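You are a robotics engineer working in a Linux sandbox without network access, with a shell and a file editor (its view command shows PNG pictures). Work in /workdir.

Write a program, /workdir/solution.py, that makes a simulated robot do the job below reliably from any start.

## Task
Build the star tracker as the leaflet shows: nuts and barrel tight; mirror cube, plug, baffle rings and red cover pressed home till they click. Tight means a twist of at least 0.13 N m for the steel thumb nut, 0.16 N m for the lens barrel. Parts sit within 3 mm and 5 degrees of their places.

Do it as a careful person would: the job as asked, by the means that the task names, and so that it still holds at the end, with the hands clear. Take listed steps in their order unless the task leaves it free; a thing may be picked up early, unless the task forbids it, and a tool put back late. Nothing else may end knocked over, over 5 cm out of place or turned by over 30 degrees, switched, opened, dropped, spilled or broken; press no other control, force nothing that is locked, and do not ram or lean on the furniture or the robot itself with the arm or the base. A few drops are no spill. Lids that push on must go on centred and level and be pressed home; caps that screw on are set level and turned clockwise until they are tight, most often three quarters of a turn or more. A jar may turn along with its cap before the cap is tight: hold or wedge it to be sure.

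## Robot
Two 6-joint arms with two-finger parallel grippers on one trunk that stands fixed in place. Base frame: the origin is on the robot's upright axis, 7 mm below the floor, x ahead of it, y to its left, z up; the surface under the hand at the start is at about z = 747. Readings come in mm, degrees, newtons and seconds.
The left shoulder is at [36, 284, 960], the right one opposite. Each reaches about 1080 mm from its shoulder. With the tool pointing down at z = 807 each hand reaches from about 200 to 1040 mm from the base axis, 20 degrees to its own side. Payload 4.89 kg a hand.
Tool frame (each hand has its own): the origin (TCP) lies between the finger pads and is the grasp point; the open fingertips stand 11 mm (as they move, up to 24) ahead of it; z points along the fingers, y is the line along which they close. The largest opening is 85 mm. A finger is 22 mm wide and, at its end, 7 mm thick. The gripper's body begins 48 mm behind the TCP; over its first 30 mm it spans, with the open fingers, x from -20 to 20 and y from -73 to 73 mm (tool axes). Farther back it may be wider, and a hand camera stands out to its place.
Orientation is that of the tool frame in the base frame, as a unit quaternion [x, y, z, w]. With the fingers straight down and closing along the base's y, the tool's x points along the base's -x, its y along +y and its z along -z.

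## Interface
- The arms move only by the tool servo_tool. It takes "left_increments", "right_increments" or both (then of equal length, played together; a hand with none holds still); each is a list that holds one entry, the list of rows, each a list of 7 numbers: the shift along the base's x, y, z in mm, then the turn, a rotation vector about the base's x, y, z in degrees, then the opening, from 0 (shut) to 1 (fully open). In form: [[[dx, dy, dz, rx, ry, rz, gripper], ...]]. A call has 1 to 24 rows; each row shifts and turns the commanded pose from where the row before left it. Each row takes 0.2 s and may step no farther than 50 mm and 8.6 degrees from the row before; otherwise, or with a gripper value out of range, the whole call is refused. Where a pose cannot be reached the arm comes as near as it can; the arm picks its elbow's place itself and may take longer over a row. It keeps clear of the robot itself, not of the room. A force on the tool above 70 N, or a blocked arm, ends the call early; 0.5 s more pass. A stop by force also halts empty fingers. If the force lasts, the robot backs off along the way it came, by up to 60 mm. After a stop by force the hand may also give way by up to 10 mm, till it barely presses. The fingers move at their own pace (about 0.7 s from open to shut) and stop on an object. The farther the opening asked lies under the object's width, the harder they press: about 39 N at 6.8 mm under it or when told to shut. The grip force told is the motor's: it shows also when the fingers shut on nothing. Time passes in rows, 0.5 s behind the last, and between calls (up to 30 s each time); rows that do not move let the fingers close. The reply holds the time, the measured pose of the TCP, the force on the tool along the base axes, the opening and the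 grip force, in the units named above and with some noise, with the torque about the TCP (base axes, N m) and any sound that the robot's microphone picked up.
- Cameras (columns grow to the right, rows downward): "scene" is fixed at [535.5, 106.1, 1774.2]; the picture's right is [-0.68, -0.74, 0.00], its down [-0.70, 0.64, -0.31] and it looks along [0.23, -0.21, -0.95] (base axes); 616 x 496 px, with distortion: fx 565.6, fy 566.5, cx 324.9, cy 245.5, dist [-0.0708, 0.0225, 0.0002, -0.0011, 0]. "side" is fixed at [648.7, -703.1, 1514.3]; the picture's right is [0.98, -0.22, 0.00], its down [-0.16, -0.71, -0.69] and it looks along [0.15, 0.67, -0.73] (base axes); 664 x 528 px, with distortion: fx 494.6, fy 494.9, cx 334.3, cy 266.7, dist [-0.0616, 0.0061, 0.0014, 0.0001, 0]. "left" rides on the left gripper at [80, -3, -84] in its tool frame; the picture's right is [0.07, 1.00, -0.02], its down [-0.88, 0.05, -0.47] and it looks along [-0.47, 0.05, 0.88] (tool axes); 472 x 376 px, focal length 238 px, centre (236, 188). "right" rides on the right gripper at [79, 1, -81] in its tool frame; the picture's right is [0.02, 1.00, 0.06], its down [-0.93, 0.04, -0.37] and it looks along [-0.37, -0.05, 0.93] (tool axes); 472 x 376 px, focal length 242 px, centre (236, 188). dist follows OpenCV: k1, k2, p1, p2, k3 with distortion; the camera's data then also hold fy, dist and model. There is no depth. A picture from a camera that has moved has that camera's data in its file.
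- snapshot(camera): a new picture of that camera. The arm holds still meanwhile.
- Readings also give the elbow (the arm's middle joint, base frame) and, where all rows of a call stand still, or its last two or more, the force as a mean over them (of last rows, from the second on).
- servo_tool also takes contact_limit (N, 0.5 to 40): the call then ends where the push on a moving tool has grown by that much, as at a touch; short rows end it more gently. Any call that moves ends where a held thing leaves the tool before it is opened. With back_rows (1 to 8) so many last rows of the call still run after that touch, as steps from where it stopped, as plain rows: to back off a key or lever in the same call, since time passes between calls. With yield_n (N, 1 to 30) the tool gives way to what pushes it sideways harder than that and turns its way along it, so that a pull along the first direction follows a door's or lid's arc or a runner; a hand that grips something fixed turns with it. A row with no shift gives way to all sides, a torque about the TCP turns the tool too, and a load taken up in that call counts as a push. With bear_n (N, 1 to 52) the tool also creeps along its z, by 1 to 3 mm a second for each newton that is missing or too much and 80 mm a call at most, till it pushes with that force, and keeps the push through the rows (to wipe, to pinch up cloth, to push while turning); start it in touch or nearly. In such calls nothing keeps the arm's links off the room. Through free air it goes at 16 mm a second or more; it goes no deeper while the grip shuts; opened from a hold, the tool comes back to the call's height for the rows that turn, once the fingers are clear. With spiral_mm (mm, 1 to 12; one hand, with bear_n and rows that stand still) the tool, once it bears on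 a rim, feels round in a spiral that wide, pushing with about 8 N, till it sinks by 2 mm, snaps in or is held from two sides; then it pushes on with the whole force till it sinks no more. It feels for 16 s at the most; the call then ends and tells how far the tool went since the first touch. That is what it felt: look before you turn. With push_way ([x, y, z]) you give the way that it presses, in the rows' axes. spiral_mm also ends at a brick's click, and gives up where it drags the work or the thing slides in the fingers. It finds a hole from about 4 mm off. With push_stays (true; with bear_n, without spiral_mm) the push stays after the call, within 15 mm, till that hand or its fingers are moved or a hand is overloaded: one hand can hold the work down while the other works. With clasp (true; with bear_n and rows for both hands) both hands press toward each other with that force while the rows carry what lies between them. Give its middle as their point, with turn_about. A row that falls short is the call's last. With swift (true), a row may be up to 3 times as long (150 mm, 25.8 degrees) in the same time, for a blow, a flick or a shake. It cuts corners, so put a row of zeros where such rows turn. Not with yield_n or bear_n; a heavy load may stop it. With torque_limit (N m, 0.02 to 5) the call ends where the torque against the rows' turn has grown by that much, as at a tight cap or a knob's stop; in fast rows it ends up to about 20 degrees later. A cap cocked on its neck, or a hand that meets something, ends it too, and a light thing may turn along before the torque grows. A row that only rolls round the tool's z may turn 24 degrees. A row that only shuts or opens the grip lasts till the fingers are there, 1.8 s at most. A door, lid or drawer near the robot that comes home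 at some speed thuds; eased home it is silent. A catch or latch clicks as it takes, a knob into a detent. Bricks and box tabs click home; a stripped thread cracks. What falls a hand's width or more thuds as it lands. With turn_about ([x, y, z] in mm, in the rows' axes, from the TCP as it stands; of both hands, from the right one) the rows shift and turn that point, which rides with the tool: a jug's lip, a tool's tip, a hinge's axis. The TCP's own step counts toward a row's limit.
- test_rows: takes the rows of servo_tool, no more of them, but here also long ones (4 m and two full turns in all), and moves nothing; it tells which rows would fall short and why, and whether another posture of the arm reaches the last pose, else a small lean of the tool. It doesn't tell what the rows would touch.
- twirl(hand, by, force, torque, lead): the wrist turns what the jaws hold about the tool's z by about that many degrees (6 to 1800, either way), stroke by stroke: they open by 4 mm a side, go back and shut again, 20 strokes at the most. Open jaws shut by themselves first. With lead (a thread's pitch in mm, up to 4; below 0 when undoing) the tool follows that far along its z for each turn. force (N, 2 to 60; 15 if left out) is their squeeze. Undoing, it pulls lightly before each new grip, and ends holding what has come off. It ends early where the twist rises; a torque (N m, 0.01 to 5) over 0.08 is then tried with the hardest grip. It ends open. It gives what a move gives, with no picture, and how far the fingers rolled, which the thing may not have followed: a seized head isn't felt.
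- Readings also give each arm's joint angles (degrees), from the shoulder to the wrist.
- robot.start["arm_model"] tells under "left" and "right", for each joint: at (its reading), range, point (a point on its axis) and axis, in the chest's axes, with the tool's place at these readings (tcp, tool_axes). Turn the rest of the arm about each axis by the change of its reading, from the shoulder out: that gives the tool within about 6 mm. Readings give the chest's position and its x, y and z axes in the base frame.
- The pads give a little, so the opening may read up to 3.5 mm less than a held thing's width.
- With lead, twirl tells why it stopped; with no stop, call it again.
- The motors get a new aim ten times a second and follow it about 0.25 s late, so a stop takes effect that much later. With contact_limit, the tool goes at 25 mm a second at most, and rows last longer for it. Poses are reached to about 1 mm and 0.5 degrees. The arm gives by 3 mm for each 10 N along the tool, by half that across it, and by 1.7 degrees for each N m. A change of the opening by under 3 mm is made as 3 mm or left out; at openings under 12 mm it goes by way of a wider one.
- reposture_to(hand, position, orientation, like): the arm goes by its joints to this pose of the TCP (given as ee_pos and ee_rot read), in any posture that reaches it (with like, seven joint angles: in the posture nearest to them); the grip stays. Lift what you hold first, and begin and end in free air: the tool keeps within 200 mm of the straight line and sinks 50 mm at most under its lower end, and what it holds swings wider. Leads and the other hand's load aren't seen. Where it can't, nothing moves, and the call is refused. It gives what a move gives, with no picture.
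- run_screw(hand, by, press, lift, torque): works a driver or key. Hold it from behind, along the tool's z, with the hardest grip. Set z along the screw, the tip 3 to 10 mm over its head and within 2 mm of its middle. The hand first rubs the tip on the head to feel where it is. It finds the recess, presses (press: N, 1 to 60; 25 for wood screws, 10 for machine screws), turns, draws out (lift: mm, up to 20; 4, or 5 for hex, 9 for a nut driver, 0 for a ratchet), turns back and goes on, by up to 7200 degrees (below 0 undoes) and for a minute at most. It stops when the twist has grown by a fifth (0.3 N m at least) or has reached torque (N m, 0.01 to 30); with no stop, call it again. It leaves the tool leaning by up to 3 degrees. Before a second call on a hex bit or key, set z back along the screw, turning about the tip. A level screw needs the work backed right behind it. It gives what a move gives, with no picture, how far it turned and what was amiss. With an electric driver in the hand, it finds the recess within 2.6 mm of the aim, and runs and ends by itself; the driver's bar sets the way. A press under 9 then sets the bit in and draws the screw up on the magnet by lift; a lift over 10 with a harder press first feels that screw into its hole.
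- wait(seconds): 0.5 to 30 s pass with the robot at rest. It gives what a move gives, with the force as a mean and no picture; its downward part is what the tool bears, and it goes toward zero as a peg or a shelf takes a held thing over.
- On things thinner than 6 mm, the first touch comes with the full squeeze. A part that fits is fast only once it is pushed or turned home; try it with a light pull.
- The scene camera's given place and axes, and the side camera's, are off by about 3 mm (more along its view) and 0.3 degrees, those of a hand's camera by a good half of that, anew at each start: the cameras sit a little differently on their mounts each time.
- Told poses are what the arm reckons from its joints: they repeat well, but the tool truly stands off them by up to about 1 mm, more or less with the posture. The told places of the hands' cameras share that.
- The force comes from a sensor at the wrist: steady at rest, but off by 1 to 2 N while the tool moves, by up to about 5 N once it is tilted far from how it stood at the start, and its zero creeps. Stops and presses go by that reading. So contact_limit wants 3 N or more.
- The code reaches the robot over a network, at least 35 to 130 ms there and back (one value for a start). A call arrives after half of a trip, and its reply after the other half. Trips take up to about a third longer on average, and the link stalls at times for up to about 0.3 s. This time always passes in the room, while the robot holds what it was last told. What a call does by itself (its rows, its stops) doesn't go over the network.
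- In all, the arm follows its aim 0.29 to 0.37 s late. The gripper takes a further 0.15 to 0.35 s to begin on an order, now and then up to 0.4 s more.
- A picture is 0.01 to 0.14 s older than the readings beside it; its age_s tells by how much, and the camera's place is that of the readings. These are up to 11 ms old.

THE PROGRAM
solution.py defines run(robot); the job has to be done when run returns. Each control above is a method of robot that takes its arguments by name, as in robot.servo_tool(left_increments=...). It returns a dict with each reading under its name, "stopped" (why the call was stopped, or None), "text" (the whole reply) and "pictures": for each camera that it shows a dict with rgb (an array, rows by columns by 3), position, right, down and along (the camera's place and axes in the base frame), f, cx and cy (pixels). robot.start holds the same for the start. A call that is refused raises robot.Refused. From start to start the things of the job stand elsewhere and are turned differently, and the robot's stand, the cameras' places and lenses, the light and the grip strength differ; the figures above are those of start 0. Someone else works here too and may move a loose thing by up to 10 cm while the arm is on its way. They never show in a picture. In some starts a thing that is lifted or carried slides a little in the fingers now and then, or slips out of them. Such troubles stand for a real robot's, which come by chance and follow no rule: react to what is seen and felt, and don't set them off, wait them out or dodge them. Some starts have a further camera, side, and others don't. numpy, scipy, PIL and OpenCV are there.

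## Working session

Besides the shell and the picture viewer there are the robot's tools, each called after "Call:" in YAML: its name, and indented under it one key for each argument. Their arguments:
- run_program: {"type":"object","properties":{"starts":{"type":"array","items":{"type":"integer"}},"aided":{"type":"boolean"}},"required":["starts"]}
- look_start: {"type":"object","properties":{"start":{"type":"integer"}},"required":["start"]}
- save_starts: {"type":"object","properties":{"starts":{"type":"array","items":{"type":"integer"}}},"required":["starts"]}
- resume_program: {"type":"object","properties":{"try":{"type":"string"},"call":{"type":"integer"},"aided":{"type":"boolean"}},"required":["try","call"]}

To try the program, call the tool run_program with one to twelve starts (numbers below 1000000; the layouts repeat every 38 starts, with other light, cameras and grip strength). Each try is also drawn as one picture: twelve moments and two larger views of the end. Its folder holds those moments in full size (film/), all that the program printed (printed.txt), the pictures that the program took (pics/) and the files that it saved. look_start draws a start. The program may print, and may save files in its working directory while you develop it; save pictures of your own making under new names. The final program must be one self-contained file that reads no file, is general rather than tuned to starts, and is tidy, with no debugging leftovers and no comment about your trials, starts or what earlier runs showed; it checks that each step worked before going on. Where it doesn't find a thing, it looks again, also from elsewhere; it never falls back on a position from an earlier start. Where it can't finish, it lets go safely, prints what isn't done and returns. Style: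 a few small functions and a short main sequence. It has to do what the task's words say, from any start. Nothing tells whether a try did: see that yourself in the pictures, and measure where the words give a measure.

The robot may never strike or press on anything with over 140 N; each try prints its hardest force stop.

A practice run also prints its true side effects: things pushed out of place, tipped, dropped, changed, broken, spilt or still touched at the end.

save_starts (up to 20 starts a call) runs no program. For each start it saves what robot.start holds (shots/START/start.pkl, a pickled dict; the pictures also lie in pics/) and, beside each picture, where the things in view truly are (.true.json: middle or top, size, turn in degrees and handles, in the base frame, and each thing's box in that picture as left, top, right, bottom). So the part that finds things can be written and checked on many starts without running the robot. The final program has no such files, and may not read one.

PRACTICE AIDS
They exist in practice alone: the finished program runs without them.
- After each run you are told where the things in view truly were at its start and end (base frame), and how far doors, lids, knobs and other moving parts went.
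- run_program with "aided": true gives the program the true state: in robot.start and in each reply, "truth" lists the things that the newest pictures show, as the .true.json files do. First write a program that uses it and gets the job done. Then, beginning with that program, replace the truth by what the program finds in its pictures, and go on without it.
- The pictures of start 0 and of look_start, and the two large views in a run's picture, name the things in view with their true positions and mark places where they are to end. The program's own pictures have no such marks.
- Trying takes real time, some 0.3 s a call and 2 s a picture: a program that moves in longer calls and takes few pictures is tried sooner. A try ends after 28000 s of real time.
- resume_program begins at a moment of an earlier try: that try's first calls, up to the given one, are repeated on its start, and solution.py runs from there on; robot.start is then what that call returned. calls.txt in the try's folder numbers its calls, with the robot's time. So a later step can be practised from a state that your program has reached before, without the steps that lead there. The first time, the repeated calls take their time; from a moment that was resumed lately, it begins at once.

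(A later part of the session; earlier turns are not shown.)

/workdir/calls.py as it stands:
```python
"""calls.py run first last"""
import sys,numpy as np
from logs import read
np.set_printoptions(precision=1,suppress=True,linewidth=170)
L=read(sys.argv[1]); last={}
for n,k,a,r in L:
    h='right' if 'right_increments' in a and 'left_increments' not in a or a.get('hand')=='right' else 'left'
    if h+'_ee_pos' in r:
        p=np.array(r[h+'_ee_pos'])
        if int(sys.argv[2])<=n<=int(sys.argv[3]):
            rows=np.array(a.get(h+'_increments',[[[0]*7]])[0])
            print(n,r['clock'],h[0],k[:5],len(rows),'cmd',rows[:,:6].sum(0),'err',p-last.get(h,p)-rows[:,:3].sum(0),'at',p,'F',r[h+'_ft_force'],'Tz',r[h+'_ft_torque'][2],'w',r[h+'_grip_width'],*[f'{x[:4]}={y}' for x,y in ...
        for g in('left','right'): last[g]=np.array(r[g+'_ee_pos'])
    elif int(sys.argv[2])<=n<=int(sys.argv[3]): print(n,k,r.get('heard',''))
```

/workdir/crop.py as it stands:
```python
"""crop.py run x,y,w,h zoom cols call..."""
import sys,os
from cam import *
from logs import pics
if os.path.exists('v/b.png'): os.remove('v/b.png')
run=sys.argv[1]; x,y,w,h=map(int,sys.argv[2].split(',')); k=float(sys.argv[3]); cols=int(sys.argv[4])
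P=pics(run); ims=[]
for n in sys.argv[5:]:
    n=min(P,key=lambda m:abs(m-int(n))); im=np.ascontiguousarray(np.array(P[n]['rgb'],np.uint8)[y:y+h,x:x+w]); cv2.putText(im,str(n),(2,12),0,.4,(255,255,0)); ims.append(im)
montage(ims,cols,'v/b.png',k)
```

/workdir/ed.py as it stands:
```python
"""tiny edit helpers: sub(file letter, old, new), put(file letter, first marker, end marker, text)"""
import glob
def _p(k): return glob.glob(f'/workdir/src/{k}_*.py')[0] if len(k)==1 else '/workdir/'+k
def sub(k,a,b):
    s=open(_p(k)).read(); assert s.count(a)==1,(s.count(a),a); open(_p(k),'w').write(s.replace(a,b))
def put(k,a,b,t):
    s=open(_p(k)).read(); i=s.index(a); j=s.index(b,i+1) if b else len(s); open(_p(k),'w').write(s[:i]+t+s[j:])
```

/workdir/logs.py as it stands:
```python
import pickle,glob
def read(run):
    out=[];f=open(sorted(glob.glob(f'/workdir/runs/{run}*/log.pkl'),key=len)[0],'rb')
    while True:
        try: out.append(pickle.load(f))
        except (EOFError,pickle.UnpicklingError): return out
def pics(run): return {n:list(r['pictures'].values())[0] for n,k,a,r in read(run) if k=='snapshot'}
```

Call:
run_program:
  starts: [2,8,18,24,31,14]

```text
start 2: the program ran to its end; ended at 1042 s after 536 calls; force stops 0; side effects: none; picture: runs/014_start2/film.png
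truly, at the start (base frame, mm): tracker housing middle [772.0, -188.0, 768.0], turned -94.0 degrees; detector board middle [830.0, 13.0, 746.0], turned -153.0 degrees; lens mount middle [860.0, 131.0, 749.0], turned -105.0 degrees; purple lens cell middle [788.0, 188.0, 747.0], turned 107.0 degrees; green lens cell middle [766.0, 135.0, 747.0], turned -102.0 degrees; blue lens cell middle [762.0, 82.0, 747.0], turned -86.0 degrees; red lens cell middle [734.0, -7.0, 747.0], turned 109.0 degrees; steel thumb nut middle [678.0, -20.0, 749.0], turned -55.0 degrees; steel thumb nut middle [655.0, 77.0, 749.0], turned -135.0 degrees; lens barrel middle [722.0, -354.0, 770.0], turned 97.0 degrees; smallest baffle ring middle [700.0, -433.0, 750.0], turned 153.0 degrees; small baffle ring middle [777.0, -570.0, 750.0], turned -171.0 degrees; large baffle ring middle [815.0, -397.0, 750.0], turned 37.0 degrees; largest baffle ring middle [808.0, -463.0, 750.0], turned -71.0 degrees; baffle cover middle [666.0, -552.0, 747.0], turned 56.0 degrees; mirror cube middle [659.0, 131.0, 748.0], turned -107.0 degrees
truly, at the end (base frame, mm): tracker housing middle [694.0, -117.0, 768.0], turned 176.0 degrees; detector board middle [694.0, -117.0, 777.0], turned 176.0 degrees; lens mount middle [695.0, -117.0, 785.0], turned 175.0 degrees; purple lens cell middle [695.0, -117.0, 798.0], turned 59.0 degrees; green lens cell middle [695.0, -117.0, 809.0], turned -106.0 degrees; blue lens cell middle [695.0, -117.0, 819.0], turned -74.0 degrees; red lens cell middle [695.0, -117.0, 830.0], turned -177.0 degrees; steel thumb nut middle [657.0, -114.0, 796.0], turned -24.0 degrees; steel thumb nut middle [731.0, -120.0, 796.0], turned -47.0 degrees; lens barrel middle [695.0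, -117.0, 818.0], turned -151.0 degrees; smallest baffle ring middle [695.0, -117.0, 853.0], turned 149.0 degrees; small baffle ring middle [695.0, -117.0, 869.0], turned -101.0 degrees; large baffle ring middle [695.0, -117.0, 885.0], turned -12.0 degrees; largest baffle ring middle [695.0, -117.0, 901.0], turned -60.0 degrees; baffle cover middle [695.0, -117.0, 914.0], turned 127.0 degrees; mirror cube middle [761.0, -122.0, 774.0], turned -94.0 degrees
Trying again: the fingers missed the detector board
Trying again: the detector board is not where it seemed to be
Trying again: the far thumb nut slid in the fingers
Trying again: the far thumb nut slid in the fingers
The star tracker is built.

start 8: the program ran to its end; ended at 1281 s after 637 calls; force stops 0; side effects: none; picture: runs/014_start8/film.png
truly, at the start (base frame, mm): tracker housing middle [884.0, -253.0, 762.0], turned 175.0 degrees; detector board middle [983.0, 24.0, 742.0], turned -151.0 degrees; lens mount middle [988.0, 202.0, 745.0], turned 68.0 degrees; purple lens cell middle [919.0, 165.0, 743.0], turned 14.0 degrees; green lens cell middle [916.0, 113.0, 743.0], turned 20.0 degrees; blue lens cell middle [895.0, 49.0, 743.0], turned -95.0 degrees; red lens cell middle [901.0, 215.0, 743.0], turned 89.0 degrees; steel thumb nut middle [826.0, 58.0, 745.0], turned 94.0 degrees; steel thumb nut middle [806.0, 100.0, 745.0], turned 147.0 degrees; lens barrel middle [671.0, -329.0, 765.0], turned -2.0 degrees; smallest baffle ring middle [779.0, -543.0, 746.0], turned 99.0 degrees; small baffle ring middle [644.0, -452.0, 746.0], turned 57.0 degrees; large baffle ring middle [765.0, -450.0, 746.0], turned 111.0 degrees; largest baffle ring middle [651.0, -552.0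, 746.0], turned 8.0 degrees; baffle cover middle [807.0, -357.0, 743.0], turned -69.0 degrees; mirror cube middle [814.0, 155.0, 744.0], turned 68.0 degrees
truly, at the end (base frame, mm): tracker housing middle [731.0, -73.0, 762.0], turned 179.0 degrees; detector board middle [732.0, -72.0, 771.0], turned 179.0 degrees; lens mount middle [732.0, -72.0, 778.0], turned -2.0 degrees; purple lens cell middle [731.0, -73.0, 790.0], turned 57.0 degrees; green lens cell middle [732.0, -72.0, 800.0], turned 19.0 degrees; blue lens cell middle [732.0, -72.0, 811.0], turned -82.0 degrees; red lens cell middle [732.0, -72.0, 821.0], turned 88.0 degrees; steel thumb nut middle [696.0, -72.0, 789.0], turned -132.0 degrees; steel thumb nut middle [767.0, -73.0, 789.0], turned 39.0 degrees; lens barrel middle [732.0, -72.0, 809.0], turned 128.0 degrees; smallest baffle ring middle [732.0, -72.0, 843.0], turned 114.0 degrees; small baffle ring middle [732.0, -72.0, 858.0], turned 72.0 degrees; large baffle ring middle [732.0, -72.0, 873.0], turned 125.0 degrees; largest baffle ring middle [732.0, -72.0, 888.0], turned 96.0 degrees; baffle cover middle [732.0, -72.0, 900.0], turned -130.0 degrees; mirror cube middle [794.0, -74.0, 768.0], turned 88.0 degrees
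Trying again: the housing is not where it was set down
Trying again: the far thumb nut slid in the fingers
Trying again: the far thumb nut slid in the fingers
Trying again: the far thumb nut slid in the fingers
Trying again: the far thumb nut slid in the fingers
Trying again: the far thumb nut slid in the fingers
Trying again: the plug slid in the fingers
Trying again: the plug slid in the fingers
Trying again: the plug slid in the fingers
The star tracker is built.

start 18: the program ran to its end; ended at 388 s after 194 calls; force stops 0; side effects: none; picture: runs/014_start18/film.png
truly, at the start (base frame, mm): tracker housing middle [935.0, -280.0, 764.0], turned 47.0 degrees; detector board middle [1023.0, -4.0, 743.0], turned -50.0 degrees; lens mount middle [976.0, 118.0, 746.0], turned -77.0 degrees; purple lens cell middle [908.0, 169.0, 744.0], turned -96.0 degrees; green lens cell middle [892.0, 91.0, 744.0], turned 128.0 degrees; blue lens cell middle [937.0, -25.0, 744.0], turned 160.0 degrees; red lens cell middle [927.0, 38.0, 744.0], turned 44.0 degrees; steel thumb nut middle [849.0, -67.0, 745.0], turned 174.0 degrees; steel thumb nut middle [864.0, 18.0, 745.0], turned 51.0 degrees; lens barrel middle [751.0, -468.0, 765.0], turned -27.0 degrees; smallest baffle ring middle [884.0, -650.0, 746.0], turned -60.0 degrees; small baffle ring middle [779.0, -543.0, 746.0], turned 0.0 degrees; large baffle ring middle [773.0, -619.0, 746.0], turned 33.0 degrees; largest baffle ring middle [858.0, -454.0, 746.0], turned -64.0 degrees; baffle cover middle [871.0, -529.0, 744.0], turned -170.0 degrees; mirror cube middle [813.0, 73.0, 745.0], turned 108.0 degrees
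truly, at the end (base frame, mm): tracker housing middle [767.0, -125.0, 764.0], turned 135.0 degrees; detector board middle [767.0, -125.0, 772.0], turned 135.0 degrees; lens mount middle [767.0, -124.0, 780.0], turned 135.0 degrees; purple lens cell middle [908.0, 169.0, 744.0], turned -96.0 degrees; green lens cell middle [892.0, 91.0, 744.0], turned 128.0 degrees; blue lens cell middle [937.0, -25.0, 744.0], turned 160.0 degrees; red lens cell middle [927.0, 38.0, 744.0], turned 44.0 degrees; steel thumb nut middle [849.0, -68.0, 745.0], turned 174.0 degrees; steel thumb nut middle [699.0, -187.0, 741.0], turned -130.0 degrees; lens barrel middle [751.0, -468.0, 765.0], turned -27.0 degrees; smallest baffle ring middle [884.0, -650.0, 746.0], turned -60.0 degrees; small baffle ring middle [779.0, -543.0, 746.0], turned 0.0 degrees; large baffle ring middle [773.0, -619.0, 746.0], turned 33.0 degrees; largest baffle ring middle [858.0, -454.0, 746.0], turned -64.0 degrees; baffle cover middle [871.0, -529.0, 744.0], turned -170.0 degrees; mirror cube middle [813.0, 73.0, 745.0], turned 108.0 degrees
Trying again: the fingers missed the lens mount
Trying again: the left arm fell short: out of reach
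Trying again: the left arm fell short: out of reach
Trying again: the left arm fell short: out of reach
Trying again: the left arm fell short: out of reach
Trying again: the left arm fell short: out of reach
Trying again: the left arm fell short: out of reach
Not done: far thumb nut, near thumb nut, plug, mirror cube, purple lens cell, green lens cell, blue lens cell, red lens cell, lens barrel, smallest ba

start 24: the program ran to its end; ended at 659 s after 288 calls; force stops 0; side effects: none; picture: runs/014_start24/film.png
truly, at the start (base frame, mm): tracker housing middle [873.0, -204.0, 777.0], turned 147.0 degrees; detector board middle [867.0, -23.0, 757.0], turned -11.0 degrees; lens mount middle [953.0, 124.0, 759.0], turned -130.0 degrees; purple lens cell middle [840.0, 68.0, 758.0], turned -157.0 degrees; green lens cell middle [786.0, 64.0, 758.0], turned 96.0 degrees; blue lens cell middle [923.0, 204.0, 758.0], turned -13.0 degrees; red lens cell middle [867.0, 134.0, 758.0], turned 2.0 degrees; steel thumb nut middle [728.0, 118.0, 759.0], turned 59.0 degrees; steel thumb nut middle [769.0, 130.0, 759.0], turned -43.0 degrees; lens barrel middle [694.0, -348.0, 779.0], turned 116.0 degrees; smallest baffle ring middle [840.0, -530.0, 760.0], turned -19.0 degrees; small baffle ring middle [831.0, -331.0, 760.0], turned -3.0 degrees; large baffle ring middle [703.0, -536.0, 760.0], turned -90.0 degrees; largest baffle ring middle [697.0, -447.0, 760.0], turned 19.0 degrees; baffle cover middle [826.0, -457.0, 758.0], turned 58.0 degrees; mirror cube middle [794.0, 166.0, 759.0], turned 72.0 degrees
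truly, at the end (base frame, mm): tracker housing middle [725.0, -25.0, 777.0], turned 169.0 degrees; detector board middle [725.0, -25.0, 785.0], turned -11.0 degrees; lens mount middle [724.0, -25.0, 793.0], turned 169.0 degrees; purple lens cell middle [854.0, 84.0, 758.0], turned -156.0 degrees; green lens cell middle [801.0, 79.0, 758.0], turned 98.0 degrees; blue lens cell middle [934.0, 223.0, 758.0], turned -12.0 degrees; red lens cell middle [880.0, 151.0, 758.0], turned 3.0 degrees; steel thumb nut middle [760.0, -32.0, 803.0], turned -21.0 degrees; steel thumb nut middle [690.0, -18.0, 803.0], turned -124.0 degrees; lens barrel middle [694.0, -348.0, 779.0], turned 116.0 degrees; smallest baffle ring middle [840.0, -530.0, 760.0], turned -19.0 degrees; small baffle ring middle [831.0, -331.0, 760.0], turned -3.0 degrees; large baffle ring middle [703.0, -536.0, 760.0], turned -90.0 degrees; largest baffle ring middle [697.0, -447.0, 760.0], turned 19.0 degrees; baffle cover middle [826.0, -457.0, 758.0], turned 58.0 degrees; mirror cube middle [807.0, 181.0, 759.0], turned 74.0 degrees
Trying again: the plug did not click
Trying again: the fingers met something beside the plug
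Trying again: the plug is not where it seemed to be
Trying again: the plug is not where it seemed to be
Trying again: the plug is not where it seemed to be
Trying again: the plug is not where it seemed to be
Not done: plug, mirror cube, purple lens cell, green lens cell, blue lens cell, red lens cell, lens barrel, smallest baffle ring, small baffle ring, l

start 31: the program ran to its end; ended at 792 s after 382 calls; force stops 0; side effects: none; picture: runs/014_start31/film.png
truly, at the start (base frame, mm): tracker housing middle [680.0, -241.0, 772.0], turned -37.0 degrees; detector board middle [937.0, -55.0, 750.0], turned 113.0 degrees; lens mount middle [937.0, 90.0, 753.0], turned -94.0 degrees; purple lens cell middle [864.0, 55.0, 751.0], turned -28.0 degrees; green lens cell middle [843.0, -16.0, 751.0], turned -77.0 degrees; blue lens cell middle [859.0, 105.0, 751.0], turned -96.0 degrees; red lens cell middle [842.0, -85.0, 751.0], turned -64.0 degrees; steel thumb nut middle [793.0, 40.0, 753.0], turned -153.0 degrees; steel thumb nut middle [773.0, -8.0, 753.0], turned 41.0 degrees; lens barrel middle [708.0, -451.0, 774.0], turned -14.0 degrees; smallest baffle ring middle [691.0, -538.0, 754.0], turned -26.0 degrees; small baffle ring middle [810.0, -500.0, 754.0], turned 22.0 degrees; large baffle ring middle [752.0, -668.0, 754.0], turned -161.0 degrees; largest baffle ring middle [782.0, -607.0, 754.0], turned -32.0 degrees; baffle cover middle [663.0, -621.0, 751.0], turned -179.0 degrees; mirror cube middle [763.0, -70.0, 752.0], turned 131.0 degrees
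truly, at the end (base frame, mm): tracker housing middle [699.0, -188.0, 772.0], turned -180.0 degrees; detector board middle [699.0, -188.0, 781.0], turned 0.0 degrees; lens mount middle [698.0, -188.0, 788.0], turned -180.0 degrees; purple lens cell middle [864.0, 52.0, 751.0], turned -28.0 degrees; green lens cell middle [842.0, -19.0, 751.0], turned -78.0 degrees; blue lens cell middle [926.0, 95.0, 751.0], turned -95.0 degrees; red lens cell middle [841.0, -88.0, 751.0], turned -65.0 degrees; steel thumb nut middle [736.0, -188.0, 800.0], turned 143.0 degrees; steel thumb nut middle [661.0, -188.0, 800.0], turned -46.0 degrees; lens barrel middle [708.0, -451.0, 774.0], turned -14.0 degrees; smallest baffle ring middle [691.0, -538.0, 754.0], turned -26.0 degrees; small baffle ring middle [810.0, -500.0, 754.0], turned 22.0 degrees; large baffle ring middle [752.0, -668.0, 754.0], turned -161.0 degrees; largest baffle ring middle [782.0, -607.0, 754.0], turned -32.0 degrees; baffle cover middle [663.0, -621.0, 751.0], turned -179.0 degrees; mirror cube middle [689.0, -90.0, 748.0], turned 0.0 degrees
Trying again: the left arm fell short: stopped in row 7 (left hand): the held thing left the tool; the commanded pose is now the measured one
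Trying again: the fingers met something beside the lens mount
Trying again: the fingers met something beside the lens mount
Trying again: the far thumb nut slid in the fingers
Trying again: the left arm fell short: out of reach
Trying again: the left arm fell short: out of reach
Trying again: the left arm fell short: out of reach
Trying again: the left arm fell short: out of reach
Trying again: the left arm fell short: out of reach
Trying again: the left arm fell short: out of reach
Not done: mirror cube, purple lens cell, green lens cell, blue lens cell, red lens cell, lens barrel, smallest baffle ring, small baffle ring, large b

start 14: the program ran to its end; ended at 1084 s after 558 calls; force stops 1, the hardest at 70 N; side effects: none; picture: runs/014_start14/film.png
truly, at the start (base frame, mm): tracker housing middle [729.0, -84.0, 766.0], turned -13.0 degrees; detector board middle [862.0, -5.0, 745.0], turned 178.0 degrees; lens mount middle [890.0, 159.0, 748.0], turned 170.0 degrees; purple lens cell middle [782.0, 11.0, 746.0], turned -70.0 degrees; green lens cell middle [788.0, 151.0, 746.0], turned 119.0 degrees; blue lens cell middle [790.0, 79.0, 746.0], turned 104.0 degrees; red lens cell middle [817.0, 230.0, 746.0], turned -30.0 degrees; steel thumb nut middle [684.0, 28.0, 747.0], turned -161.0 degrees; steel thumb nut middle [718.0, 112.0, 747.0], turned 72.0 degrees; lens barrel middle [754.0, -272.0, 768.0], turned 156.0 degrees; smallest baffle ring middle [738.0, -358.0, 749.0], turned -81.0 degrees; small baffle ring middle [896.0, -440.0, 749.0], turned 127.0 degrees; large baffle ring middle [882.0, -328.0, 749.0], turned 17.0 degrees; largest baffle ring middle [751.0, -436.0, 749.0], turned -125.0 degrees; baffle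 cover middle [881.0, -239.0, 746.0], turned -69.0 degrees; mirror cube middle [705.0, 163.0, 747.0], turned -58.0 degrees
truly, at the end (base frame, mm): tracker housing middle [721.0, -88.0, 766.0], turned 179.0 degrees; detector board middle [721.0, -88.0, 774.0], turned 179.0 degrees; lens mount middle [720.0, -87.0, 782.0], turned 179.0 degrees; purple lens cell middle [721.0, -88.0, 794.0], turned 19.0 degrees; green lens cell middle [721.0, -88.0, 804.0], turned 118.0 degrees; blue lens cell middle [721.0, -88.0, 815.0], turned 118.0 degrees; red lens cell middle [722.0, -88.0, 825.0], turned -90.0 degrees; steel thumb nut middle [685.0, -87.0, 792.0], turned -91.0 degrees; steel thumb nut middle [757.0, -88.0, 792.0], turned 161.0 degrees; lens barrel middle [720.0, -87.0, 813.0], turned -27.0 degrees; smallest baffle ring middle [720.0, -87.0, 847.0], turned -80.0 degrees; small baffle ring middle [720.0, -87.0, 862.0], turned 143.0 degrees; large baffle ring middle [720.0, -87.0, 877.0], turned 16.0 degrees; largest baffle ring middle [720.0, -87.0, 892.0], turned -126.0 degrees; baffle cover middle [720.0, -87.0, 905.0], turned -160.0 degrees; mirror cube middle [785.0, -88.0, 771.0], turned -1.0 degrees
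Trying again: the far thumb nut slid in the fingers
Trying again: the fingers met something beside the plug
Trying again: the fingers met something beside the plug
Trying again: the mirror cube slid in the fingers
Trying again: the small baffle ring slid in the fingers
While letting go: the right arm fell short: stopped in row 13 (right hand): the held thing left the tool; the commanded pose is now the measured one
The star tracker is built.
```

```bash
cd /workdir; cat > why.sh <<'E'
#!/bin/bash
# why.sh run lines pattern
grep -v "spot  \(small\|large\|.* lens cell\)" /workdir/runs/$1/out.txt | grep -B${2:-3} "${3:-^Trying\|^While}" | sed 's/np.float64//; s/array//; s/  */ /g; s/; the commanded pose.*one//' | cut -c1-130 | grep -v '^--'
E
chmod +x why.sh; for s in 2 8 14 31; do echo "#### $s"; ./why.sh 014_start$s 2 "slid in" | grep -v Trying; done;  ./why.sh 014_start8 4 "set down"; ./why.sh 014_start2 3 "the fingers missed"
```

```text
#### 2
[106 247s] best check_load [ 727.7 -117.8 829.6]/-0.5 d [-2.7 -0.1 3.6] [ 0. -0.1 0. ] sup 0.78
[106 247s] fit check_load [ 730.4 -117.6 826. ]/-0.5 d [-0.1 0.1 -0. ] [-0. -0.1 -0. ] sup 0.69 
[120 267s] best check_load [ 730.9 -118.1 825.6]/-0.5 d [ 0.2 0.1 -0. ] [-0. 0.9 0. ] sup 0.84
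[120 267s] fit check_load [ 731. -118.1 825.7]/-0.5 d [0.3 0. 0. ] [-0. 0.1 0. ] sup 0.72 
#### 8
[129 337s] best check_load [767.2 -74.2 817.5]/-1.0 d [ 0. 0. -0.1] [0. 2.1 0. ] sup 0.94
[129 337s] fit check_load [767.4 -74.3 817.6]/-1.0 d [ 0.2 -0.1 -0. ] [0. 0.3 0. ] sup 0.78 
[143 358s] best check_load [766.2 -73.8 817.4]/-1.1 d [-0.1 -0.1 -0.1] [0.1 1.1 0. ] sup 0.84
[143 358s] fit check_load [766.3 -73.8 817.5]/-1.1 d [-0. -0.1 -0. ] [ 0. 0.1 -0. ] sup 0.68 
[157 380s] best check_load [767.2 -74.4 816.9]/-0.9 d [ 0.4 -0.1 -0.1] [0. 1.9 0. ] sup 0.86
[157 380s] fit check_load [767.3 -74.3 817.1]/-0.9 d [ 0.5 -0.1 0.1] [0. 0.2 0. ] sup 0.55 
[171 402s] best check_load [767.8 -74.7 817.1]/-1.0 d [ 1.1 -0.1 -0.4] [ 0. 0.3 -0. ] sup 0.87
[171 402s] fit check_load [767.2 -74.7 817.5]/-1.0 d [ 0.4 -0.1 0. ] [ 0. 0.3 -0. ] sup 0.77 
[185 423s] best check_load [767.6 -74.7 817.3]/-1.0 d [ 0.4 -0.1 -0.1] [ 0. 2.1 -0. ] sup 0.94
[185 423s] fit check_load [767.7 -74.7 817.5]/-1.0 d [ 0.5 -0.1 0.1] [ 0. 0.3 -0. ] sup 0.71 
[322 716s] best check_load [710. -11.8 758.6]/-90.9 d [-0.2 -0.2 -0.2] [ 2. -0. -0.] sup 0.80
[322 716s] fit check_load [710. -12. 758.8]/-90.9 d [-0.1 -0.4 0. ] [ 0.6 -0. -0. ] sup 0.69 
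[336 737s] best check_load [709.8 -15.3 755.9]/-91.2 d [ 0.1 -2. -3.4] [ 0.9 0. -0. ] sup 0.77
[336 737s] fit check_load [709.7 -13.2 759.3]/-91.2 d [-0. 0.1 -0. ] [ 0.4 -0. -0.1] sup 0.67 
[350 758s] best check_load [709.9 -15.5 756. ]/-90.6 d [ 0. -2.1 -3.4] [ 1.2 -0. 0. ] sup 0.81
[350 758s] fit check_load [709.7 -13.4 759.4]/-90.7 d [-0.1 -0.1 0. ] [ 0.3 -0. -0.1] sup 0.70 
#### 14
[91 210s] best check_load [754. -87.6 824.9]/-0.4 d [-2.7 0. 3.3] [0. 3. 0.] sup 0.74
[91 210s] fit check_load [757. -87.7 821.6]/-0.5 d [ 0.3 -0. 0. ] [0. 0.2 0. ] sup 0.58 
[279 585s] best check_load [785.6 -85.4 790.1]/89.9 d [ 0.3 0.3 -3.9] [-0. 0.7 -0. ] sup 0.91
[279 585s] fit check_load [783.6 -85.7 793.8]/89.9 d [-1.7 -0. -0.2] [-0. -0.4 0. ] sup 0.75 
[461 906s] best check_load [722.8 -87.1 876.8]/-0.6 d [-0.6 0.3 -5.3] [-0. 2.6 0. ] sup 0.64
[461 906s] fit check_load [722.7 -87.5 882. ]/-0.6 d [-0.8 -0.1 -0.1] [-0. -0.3 0. ] sup 0.30 
#### 31
[159 347s] best check_load [ 738.6 -185. 827.1]/0.1 d [ 1.2 0.3 -0.4] [-0.1 1.1 -0. ] sup 0.81
[159 347s] fit check_load [ 738. -185.1 827.7]/0.1 d [0.6 0.2 0.1] [-0.1 0.1 -0. ] sup 0.64 
[10 44s] work_place -> [732. -79.2 731.9]/180.0 
[15 69s] set_down r[735.4 -78.3 812.7]w63.6 [732. -79.2 731.9] -> 
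[17 70s] best check_housing [744.3 -77.2 731.9]/179.8 d [12.3 2. 0. ] [ 0. 0. -0.2] sup 0.56
[17 70s] spot H [732. -79.2 731.9] 110 -> 0.76 [753.7 -77.3 731.9]/179.8 
Trying again: the housing is not where it was set down
[37 114s] plan_grasp detector board -> left c0.8 [831. 13.4 770.8] [ 0. 0. -62.] o12 True 
[39 119s] spot detector board [831. 13.4 740.3] 15 -> 0.88 [829.5 12.9 740.3]/27.0 
[39 119s] plan_grasp detector board -> left c0.3 [829.5 12.9 770.8] [ 0. 0. -63.] o12 True 
Trying again: the fingers missed the detector board
```

```bash
cd /workdir && ./why.sh 014_start31 5 "held thing"; sed -n '/held thing/,/===== far/p' runs/014_start31/out.txt | sed 's/  */ /g'| cut -c1-130 | head -32; echo; sed -n '/small baffle ring slid/,/===== large/p' runs/014_start14/out.txt | sed 's/  */ /g'| cut -c1-130 | grep -v "spot large\|spot smallest"; python3 calls.py 014_start14 0 600 | grep -B2 -A1 "70 N\|force on the tool [^c]"| cut -c1-200; grep -h HEARD runs/014*/out.txt | grep -v snap; python3 crop.py 014_start14 136,120,200,160 2 3 279 461 91
```

```text
[88 226s] set_down l[926.4 221.2 806.9]w49.5 [926.4 223.2 738.6] -> 
[88 226s] plan_grasp lens mount -> left c0.6 [926.4 223.2 761.8] [ 0. 0. -0.] o12 True 
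[90 231s] spot lens mount [926.4 223.2 738.6] 15 -> 0.83 [926.7 222.4 738.6]/-0.2 
[90 231s] plan_grasp lens mount -> left c0.0 [926.7 222.4 761.8] [ 0. 0. -0.2] o12 True 
[94 238s] seize lens mount left c0.0 [926.7 222.4 761.8] [ 0. 0. -0.2] o12 True -> l[927.2 223.1 761.4]w51.1 
Trying again: the left arm fell short: stopped in row 7 (left hand): the held thing left the tool
Trying again: the left arm fell short: stopped in row 7 (left hand): the held thing left the tool; the commanded pose is now the m
[102 253s] survey -> {'lens mount': '[907.6 188.2 738.6]/0.0'}
[102 253s] plan_grasp lens mount -> left c7.7 [907.6 188.2 761.8] [ 0. 0. -0.] o6 True 
[105 262s] spot lens mount [907.6 188.2 738.6] 15 -> 0.82 [909.3 188.5 738.6]/2.2 
[105 262s] plan_grasp lens mount -> left c6.4 [909.3 188.5 761.8] [0. 0. 2.2] o6 True 
Trying again: the fingers met something beside the lens mount
[111 271s] plan_grasp lens mount -> left c14.4 [909.3 188.5 761.8] [0. 0. 2.2] o6 True 
[113 273s] spot lens mount [909.3 188.5 738.6] 15 -> 0.84 [909.7 188.6 738.6]/2.2 
[113 273s] plan_grasp lens mount -> left c11.3 [909.7 188.6 761.8] [0. 0. 2.2] o6 True 
Trying again: the fingers met something beside the lens mount
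[119 282s] plan_grasp lens mount -> left c14.3 [909.7 188.6 774.8] [ 0. 0. -30.] o12 False 
[121 285s] spot lens mount [909.7 188.6 738.6] 15 -> 0.85 [909.5 188.5 738.6]/2.1 
[121 285s] plan_grasp lens mount -> left c14.2 [909.5 188.5 774.8] [ 0. 0. -30.] o12 False 
[125 291s] seize lens mount left c14.2 [909.5 188.5 774.8] [ 0. 0. -30.] o12 False -> l[909.2 189. 774.5]w37.1 
[130 300s] set_down l[904.2 223.4 804.3]w49.5 [904.8 223.2 738.6] -> 
[130 300s] plan_grasp lens mount -> left c0.2 [904.8 223.2 761.8] [0. 0. 0.] o12 True 
[132 302s] spot lens mount [904.8 223.2 738.6] 15 -> 0.82 [904.6 222.9 738.6]/-0.3 
[132 302s] plan_grasp lens mount -> left c0.0 [904.6 222.9 761.8] [ 0. 0. -0.3] o12 True 
[136 310s] seize lens mount left c0.0 [904.6 222.9 761.8] [ 0. 0. -0.3] o12 True -> l[904. 223.2 761.8]w51.1 
[139 316s] best check_load [ 698.3 -185. 828.9]/-0.2 d [-0.3 0.5 1.4] [ 0.3 0.8 -0.2] sup 0.75
[139 316s] fit check_load [ 699.2 -185.2 827.6]/0.2 d [0.5 0.3 0.1] [ 0.4 -0.2 0.2] sup 0.74 
[139 316s] best check_housing [ 699.3 -184.8 738.6]/-180.0 d [0.2 0.4 0. ] [0. 0. 0.] sup 0.88
[142 320s] line_up l[ 698.8 -184.7 829.4]w51.1 [-0. -0. -1.] -> [ 698.7 -184.8 801.6] 
[144 324s] press l[ 698.8 -185.4 801. ]w51.1 8 -> [-0.3 0.1 7.4]
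[150 333s] press_home l[ 699.7 -185.9 827. ]w45.6 lens mount -> 
[150 333s] ===== far thumb nut 09:56:32 cpu 43

Trying again: the small baffle ring slid in the fingers
While letting go: the right arm fell short: stopped in row 13 (right hand): the held thing left the tool; the commanded pose is no
[466 918s] survey -> {'small baffle ring': '[775.2 38.8 739.1]/0.0'}
[466 918s] plan_grasp small baffle ring -> left c2.1 [775.2 38.8 769.5] [ 0. 0. -15.] o12 True 
[469 926s] spot small baffle ring [775.2 38.8 739.1] 15 -> 0.88 [776.6 39.1 739.1]/-0.0 
[469 926s] plan_grasp small baffle ring -> left c0.0 [776.6 39.1 769.5] [ 0. 0. -15.] o12 True 
[473 932s] seize small baffle ring left c0.0 [776.6 39.1 769.5] [ 0. 0. -15.] o12 True -> l[776.3 38.9 770.2]w45.9 
[476 937s] best check_load [723.8 -86.4 881.5]/-0.3 d [ 1. 0.3 -0.4] [-0.2 -0.1 0. ] sup 0.76
[476 937s] fit check_load [723.4 -86.4 881.9]/-0.3 d [ 0.6 0.3 -0. ] [-0.1 0.2 -0. ] sup 0.80 
[476 937s] best check_housing [721.2 -87.7 734.8]/179.6 d [-2.1 -0.5 0. ] [ 0. 0. -0.2] sup 0.86
[479 941s] line_up l[720.6 -88.4 891.3]w45.9 [-0. -0. -1.] -> [721. -87.7 883.2] 
[481 944s] press l[720.4 -88.1 884.6]w45.9 8 -> [-2.2 0.7 8.6]
[482 946s] press l[720.8 -88.4 883.5]w45.9 26 -> [-6. 3.7 24.7]
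[488 954s] HEARD snap
[488 954s] press l[721. -90.3 890.1]w26.0 36 -> [-2.6 1.3 3.5]
[489 956s] press_home l[721.2 -90.2 904.2]w29.4 small baffle ring -> 
[489 956s] ===== large baffle ring 10:08:16 cpu 55
486 950.9 l servo 1 cmd [0. 0. 0. 0. 0. 0.] err [0.  0.  0.1] at [721.1 -87.7 903.1] F [-1.1, 0.1, 0.1] Tz 0.02 w 25.7  
487 952.6 l servo 6 cmd [ -0.1  -0.7 -11.7   0.   -0.   -0. ] err [0.6 0.1 5.6] at [721.6 -88.3 897. ] F [-0.7, 0.2, 1.6] Tz 0.03 w 25.7 cont=4.0 stopped in row 5 (left hand): the force on the tool ch
488 954.5 l servo 5 cmd [0. 0. 0. 0. 0. 0.] err [-0.6 -2.  -6.9] at [721.  -90.3 890.1] F [-2.6, 1.3, 3.5] Tz 0.05 w 26.0 bear=36 stopped in row 5 (left hand): the force on the tool passed i snap
489 956.1 l servo 2 cmd [ 0.  0. 15. -0.  0.  0.] err [ 0.2  0.1 -0.9] at [721.2 -90.2 904.2] F [-0.7, 0.1, 0.5] Tz 0.02 w 29.4  
```

View /workdir/v/b.png

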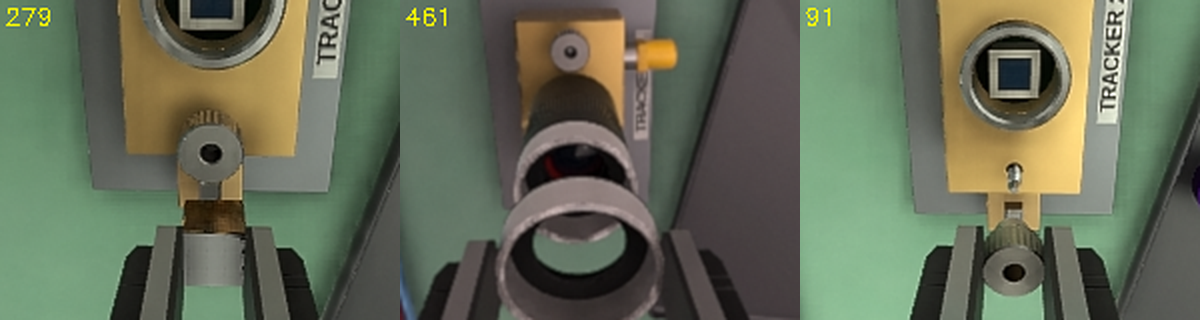

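```bash
cd /workdir && cat > tops.py <<'E'
"""presses of 25 N or more"""
import sys,glob,numpy as np
from logs import read
np.set_printoptions(precision=1,suppress=True)
for d in sorted(glob.glob(f'runs/{sys.argv[1]}*')):
    L=[x for x in read(d[5:]) if x[1]!='snapshot']; steps=[(int(l.split()[0][1:]),l.split('===== ')[1][:9]) for l in open(d+'/out.txt') if '=====' in l]
    for (m,_,_,q),(n,k,a,r) in zip(L,L[1:]):
        h='left' if 'left_increments' in a else 'right'
        if a.get('bear_n',0)>=float(sys.argv[2]): print(d[9:],n,[s for c,s in steps if c<n][-1],a['bear_n'],np.array(r[h+'_ee_pos'])-q[h+'_ee_pos'],'w',q[h+'_grip_width'],r[h+'_grip_width'],'g',r[h+'_gripper_force'],r[h+'_ft_force'],f"{r['clock']-q['clock']:.1f}s",r.get('heard',''),(r['stopped'] or '')[28:70])
E
python3 tops.py 014 27; ./why.sh 014_start18 4 "missed"; ./why.sh 014_start18 2 "out of reach" | head -3; ./why.sh 014_start31 2 "out of reach" | head -3; sed -n '/===== plug/,$p' runs/014_start24/out.txt | sed 's/  */ /g'| cut -c1-130 | grep -v "press\|plan_g" | head -22; ./why.sh 014_start14 2 "beside"
```

```text
start14 488 small baf 36 [-0.6 -2.  -6.9] w 25.7 26.0 g 0.1 [-2.6, 1.3, 3.5] 1.9s snap : the force on the tool passed its limit a
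start14 513 large baf 36 [ 0.7  0.4 -6.8] w 29.4 30.1 g 0.5 [-3.7, -0.1, 28.2] 1.7s snap 
start2 292 mirror cu 36 [-0.1  0.3 -1.3] w 0.0 0.0 g 26.8 [-7.2, 3.4, 33.2] 1.8s snap 
start2 438 smallest  36 [ 0.5  3.1 -3.4] w 24.0 26.4 g 5.6 [-4.3, 6.7, 31.7] 1.7s  
start2 440 smallest  52 [ -0.6   2.8 -20. ] w 24.0 25.3 g 0.0 [-4.8, 9.3, 18.4] 2.5s snap 
start2 465 small baf 36 [-0.4  1.1 -6.9] w 27.9 28.8 g 0.1 [-4.9, 0.6, 26.6] 2.5s snap 
start2 488 large baf 36 [-0.1  1.3 -6.8] w 31.9 32.8 g 2.1 [-4.9, 1.7, 31.6] 1.8s snap 
start2 512 largest b 36 [-0.2  0.6 -7. ] w 36.7 33.2 g 1.0 [-3.4, -0.2, 24.7] 2.7s snap 
start24 235 plug 09:5 35 [-1.9 -5.3  0.2] w 14.8 14.8 g 40.6 [-0.8, 31.6, 4.5] 1.7s  
start24 236 plug 09:5 45 [-1.2 -4.9  0.1] w 14.8 15.2 g 40.6 [0.9, 42.5, 5.8] 1.8s  
start24 237 plug 09:5 52 [-2.4 -8.  -1. ] w 15.2 15.2 g 40.8 [1.8, 47.5, 4.7] 1.7s  
start8 546 smallest  36 [ 0.   0.9 -2.7] w 21.6 22.3 g 2.8 [-7.2, -2.4, 32.0] 1.8s snap 
start8 569 small baf 36 [-1.2  0.9 -7. ] w 25.2 25.6 g 0.1 [-4.4, 0.8, 25.6] 1.8s snap 
start8 613 largest b 36 [-0.2  1.4 -7. ] w 32.4 33.1 g 1.4 [-7.3, 0.1, 26.9] 1.9s snap 
[73 186s] spot lens mount [976.6 120.5 737.3] 15 -> 0.85 [975.8 118.4 737.3]/102.9 
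[73 186s] plan_grasp lens mount -> left c19.4 [976.8 117.8 774.9] [ -6. -10.4 150. ] o12 False 
[76 197s] spot lens mount [975.8 118.4 737.3] 15 -> 0.85 [976.2 118.6 737.3]/102.8 
[76 197s] plan_grasp lens mount -> left c19.4 [974.7 121.2 775.6] [-19.1 -11. 120. ] o12 False 
Trying again: the fingers missed the lens mount
[116 260s] plan_grasp far thumb nut -> left c0.1 [863.6 18. 771.8] [ 0. 0. -30.] o12 True 
[120 265s] seize far thumb nut left c0.1 [863.6 18. 771.8] [ 0. 0. -30.] o12 True -> l[864.4 18.5 771. ]w16.6 
Trying again: the left arm fell short: out of reach
[303 650s] plan_grasp mirror cube -> left c1.6 [761.4 -72.5 776.3] [ 0. 0. -50.1] o12 True 
[307 656s] seize mirror cube left c1.6 [761.4 -72.5 776.3] [ 0. 0. -50.1] o12 True -> l[761.3 -72.2 775.6]w17.6 
Trying again: the left arm fell short: out of reach
[216 507s] ===== plug 09:59:59 cpu 40
[218 511s] spot plug [856.9 225.1 751.3] 15 -> 0.68 [856. 220.3 751.3]/-80.2 
[222 518s] seize plug left c0.5 [855.7 222.1 777.6] [ 0. 0. -80.2] o12 True -> l[855.5 222. 777.9]w14.8 
[225 522s] best check_load [714.8 -18.7 773.2]/-105.4 d [ 0. 0.6 -0.1] [ 1.2 -0.4 -0. ] sup 0.72
[225 522s] fit check_load [714.9 -18.9 773.2]/-105.3 d [ 0.1 0.4 -0.1] [ 0.3 -0.1 0. ] sup 0.65 
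[225 522s] best check_housing [721.2 -82.3 747. ]/164.2 d [0.4 1.4 0. ] [ 0. 0. -0.] sup 0.92
[228 526s] line_up l[713.6 -25. 788.2]w14.8 [-0.3 -1. 0. ] -> [711.1 -34.7 788.4] 
Trying again: the plug did not click
[246 563s] set_down l[699.2 20.2 817.6]w26.9 [699.6 18. 747. ] -> 
[248 565s] spot plug [699.6 18. 747. ] 15 -> 0.52 [699.5 13.2 747. ]/-89.7 
Trying again: the fingers met something beside the plug
[256 577s] spot plug [699.5 13.2 747. ] 15 -> 0.42 [712.4 16.3 747. ]/-90.6 
Trying again: the plug is not where it seemed to be
[262 588s] survey -> {'plug': '[785.8 -37. 747. ]/164.0'}
[265 599s] spot plug [785.8 -37. 747. ] 15 -> 0.44 [775.9 -25. 747. ]/169.1 
Trying again: the plug is not where it seemed to be
[271 611s] survey -> {'plug': '[696. 2.3 747. ]/76.0'}
[274 623s] spot plug [696. 2.3 747. ] 15 -> 0.39 [711.2 -5.2 747. ]/118.0 
Trying again: the plug is not where it seemed to be
[280 635s] survey -> {'plug': '[708.6 -6.9 747. ]/-140.0'}
[283 646s] spot plug [708.6 -6.9 747. ] 15 -> 0.32 [709.2 -20.7 747. ]/-101.4 
Trying again: the plug is not where it seemed to be
[220 484s] spot plug [722.8 252.1 739.1] 15 -> 0.76 [722.6 251.8 739.1]/-62.5 
[220 484s] plan_grasp plug -> left c13.4 [721.7 253.5 765.5] [ 0. 0. -62.5] o12 True 
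Trying again: the fingers met something beside the plug
[228 495s] spot plug [722.6 251.8 739.1] 15 -> 0.73 [722.8 251.4 739.1]/-62.4 
[228 495s] plan_grasp plug -> left c20.6 [721.9 253.1 765.5] [ 0. 0. -62.4] o6 True 
Trying again: the fingers met something beside the plug
```

```bash
cd /workdir && python3 calls.py 009 340 457 | grep "bear=[2-5]" | sed 's/servo.*err//' | cut -c1-130; python3 calls.py 014_start24 229 240 | sed 's/servo//; s/  */ /g' | cut -c1-165; python3 crop.py 014_start24 86,100,300,276 1.4 3 225 248 256
```

```text
367 957.1 r  [ 0.2  0.1 -0.2] at [735.1 -18.9 884.8] F [-0.3, -2.0, 24.5] Tz 0.02 w 42.8 bear=25  
368 958.5 r  [ 0.5  0.1 -3.4] at [735.6 -18.8 881.4] F [-3.3, -3.4, 33.6] Tz 0.0 w 42.8 bear=35  
369 960.0 r  [ 0.  -0.2 -1.1] at [735.6 -19.  880.3] F [-6.2, -4.4, 43.4] Tz 0.0 w 42.8 bear=45  snap
390 991.1 r  [ 0.1 -0.1 -1.2] at [735.  -19.1 898.2] F [-5.4, -1.6, 25.3] Tz 0.01 w 46.8 bear=25  snap
411 1022.4 r  [ 0.   0.  -1.4] at [735.  -19.2 913.8] F [-2.8, -0.4, 22.0] Tz 0.0 w 50.5 bear=25  snap
432 1050.0 r  [-0.1  0.  -1.3] at [735.3 -19.  927.6] F [-1.5, -1.1, 24.6] Tz -0.01 w 54.2 bear=25  snap
453 1078.8 r  [ 0.1 -0.3 -1. ] at [734.8 -19.  941.6] F [-0.9, -1.5, 24.3] Tz 0.01 w 54.2 bear=25  snap
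229 532.4 r 23 cmd [ 235.7 424.6 -214. 19.6 -22.2 71.9] err [0.1 0.8 0.1] at [ 685.2 -124. 786.1] F [0.9, -0.7, 0.7] Tz 0.08 w 40.6 
230 534.7 r 10 cmd [ 2.4 8.7 0. 0. 0. -0. ] err [-1.1 -4.8 0. ] at [ 686.5 -120.1 786.1] F [0.4, -0.7, 0.6] Tz 0.03 w 40.6 cont=3 stopped in row 8 (right hand): the 
231 536.6 l 12 cmd [ -3.3 -11.5 0. 0. -0. -0. ] err [ 2.5 8.1 -0.4] at [712.9 -28.4 787.9] F [0.4, -0.1, -0.1] Tz 0.02 w 14.8 cont=3 stopped in row 6 (left hand): th
232 538.3 l 5 cmd [0. 0. 0. 0. 0. 0.] err [-0.5 -1.9 0.2] at [712.4 -30.3 788.1] F [1.3, 6.6, 0.9] Tz -0.02 w 14.8 bear=8 
233 540.0 l 5 cmd [0. 0. 0. 0. 0. 0.] err [-1.2 -4.4 0.7] at [711.2 -34.7 788.8] F [0.2, 13.8, 2.5] Tz -0.08 w 14.8 bear=16 
234 541.8 l 5 cmd [0. 0. 0. 0. 0. 0.] err [-2.2 -5.5 0.4] at [709. -40.2 789.2] F [1.3, 20.7, 3.0] Tz -0.07 w 14.8 bear=25 
235 543.5 l 5 cmd [0. 0. 0. 0. 0. 0.] err [-1.9 -5.3 0.2] at [707.1 -45.5 789.4] F [-0.8, 31.6, 4.5] Tz 0.06 w 14.8 bear=35 
236 545.3 l 5 cmd [0. 0. 0. 0. 0. 0.] err [-1.2 -4.9 0.1] at [705.9 -50.4 789.5] F [0.9, 42.5, 5.8] Tz 0.29 w 15.2 bear=45 
237 547.0 l 5 cmd [0. 0. 0. 0. 0. 0.] err [-2.4 -8. -1. ] at [703.5 -58.4 788.5] F [1.8, 47.5, 4.7] Tz 0.52 w 15.2 bear=52 
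238 547.9 l 1 cmd [ 6.4 22.5 0. 0. 0. 0. ] err [ -4.3 -12.8 -0.3] at [705.6 -48.7 788.2] F [-2.7, 13.8, 0.9] Tz -0.04 w 15.2 
239 549.3 l 3 cmd [ 5.4 19.2 0. 0. -0. -0. ] err [-0. -5.4 -0.4] at [711. -34.9 787.8] F [-1.2, -2.7, -2.5] Tz -0.02 w 15.2 
240 550.2 r 1 cmd [-2.7 -9.6 0. 0. 0. -0. ] err [-0.6 -0.1 -0.2] at [ 683.4 -129.6 786.1] F [1.0, -0.4, 0.9] Tz 0.09 w 40.6 
```

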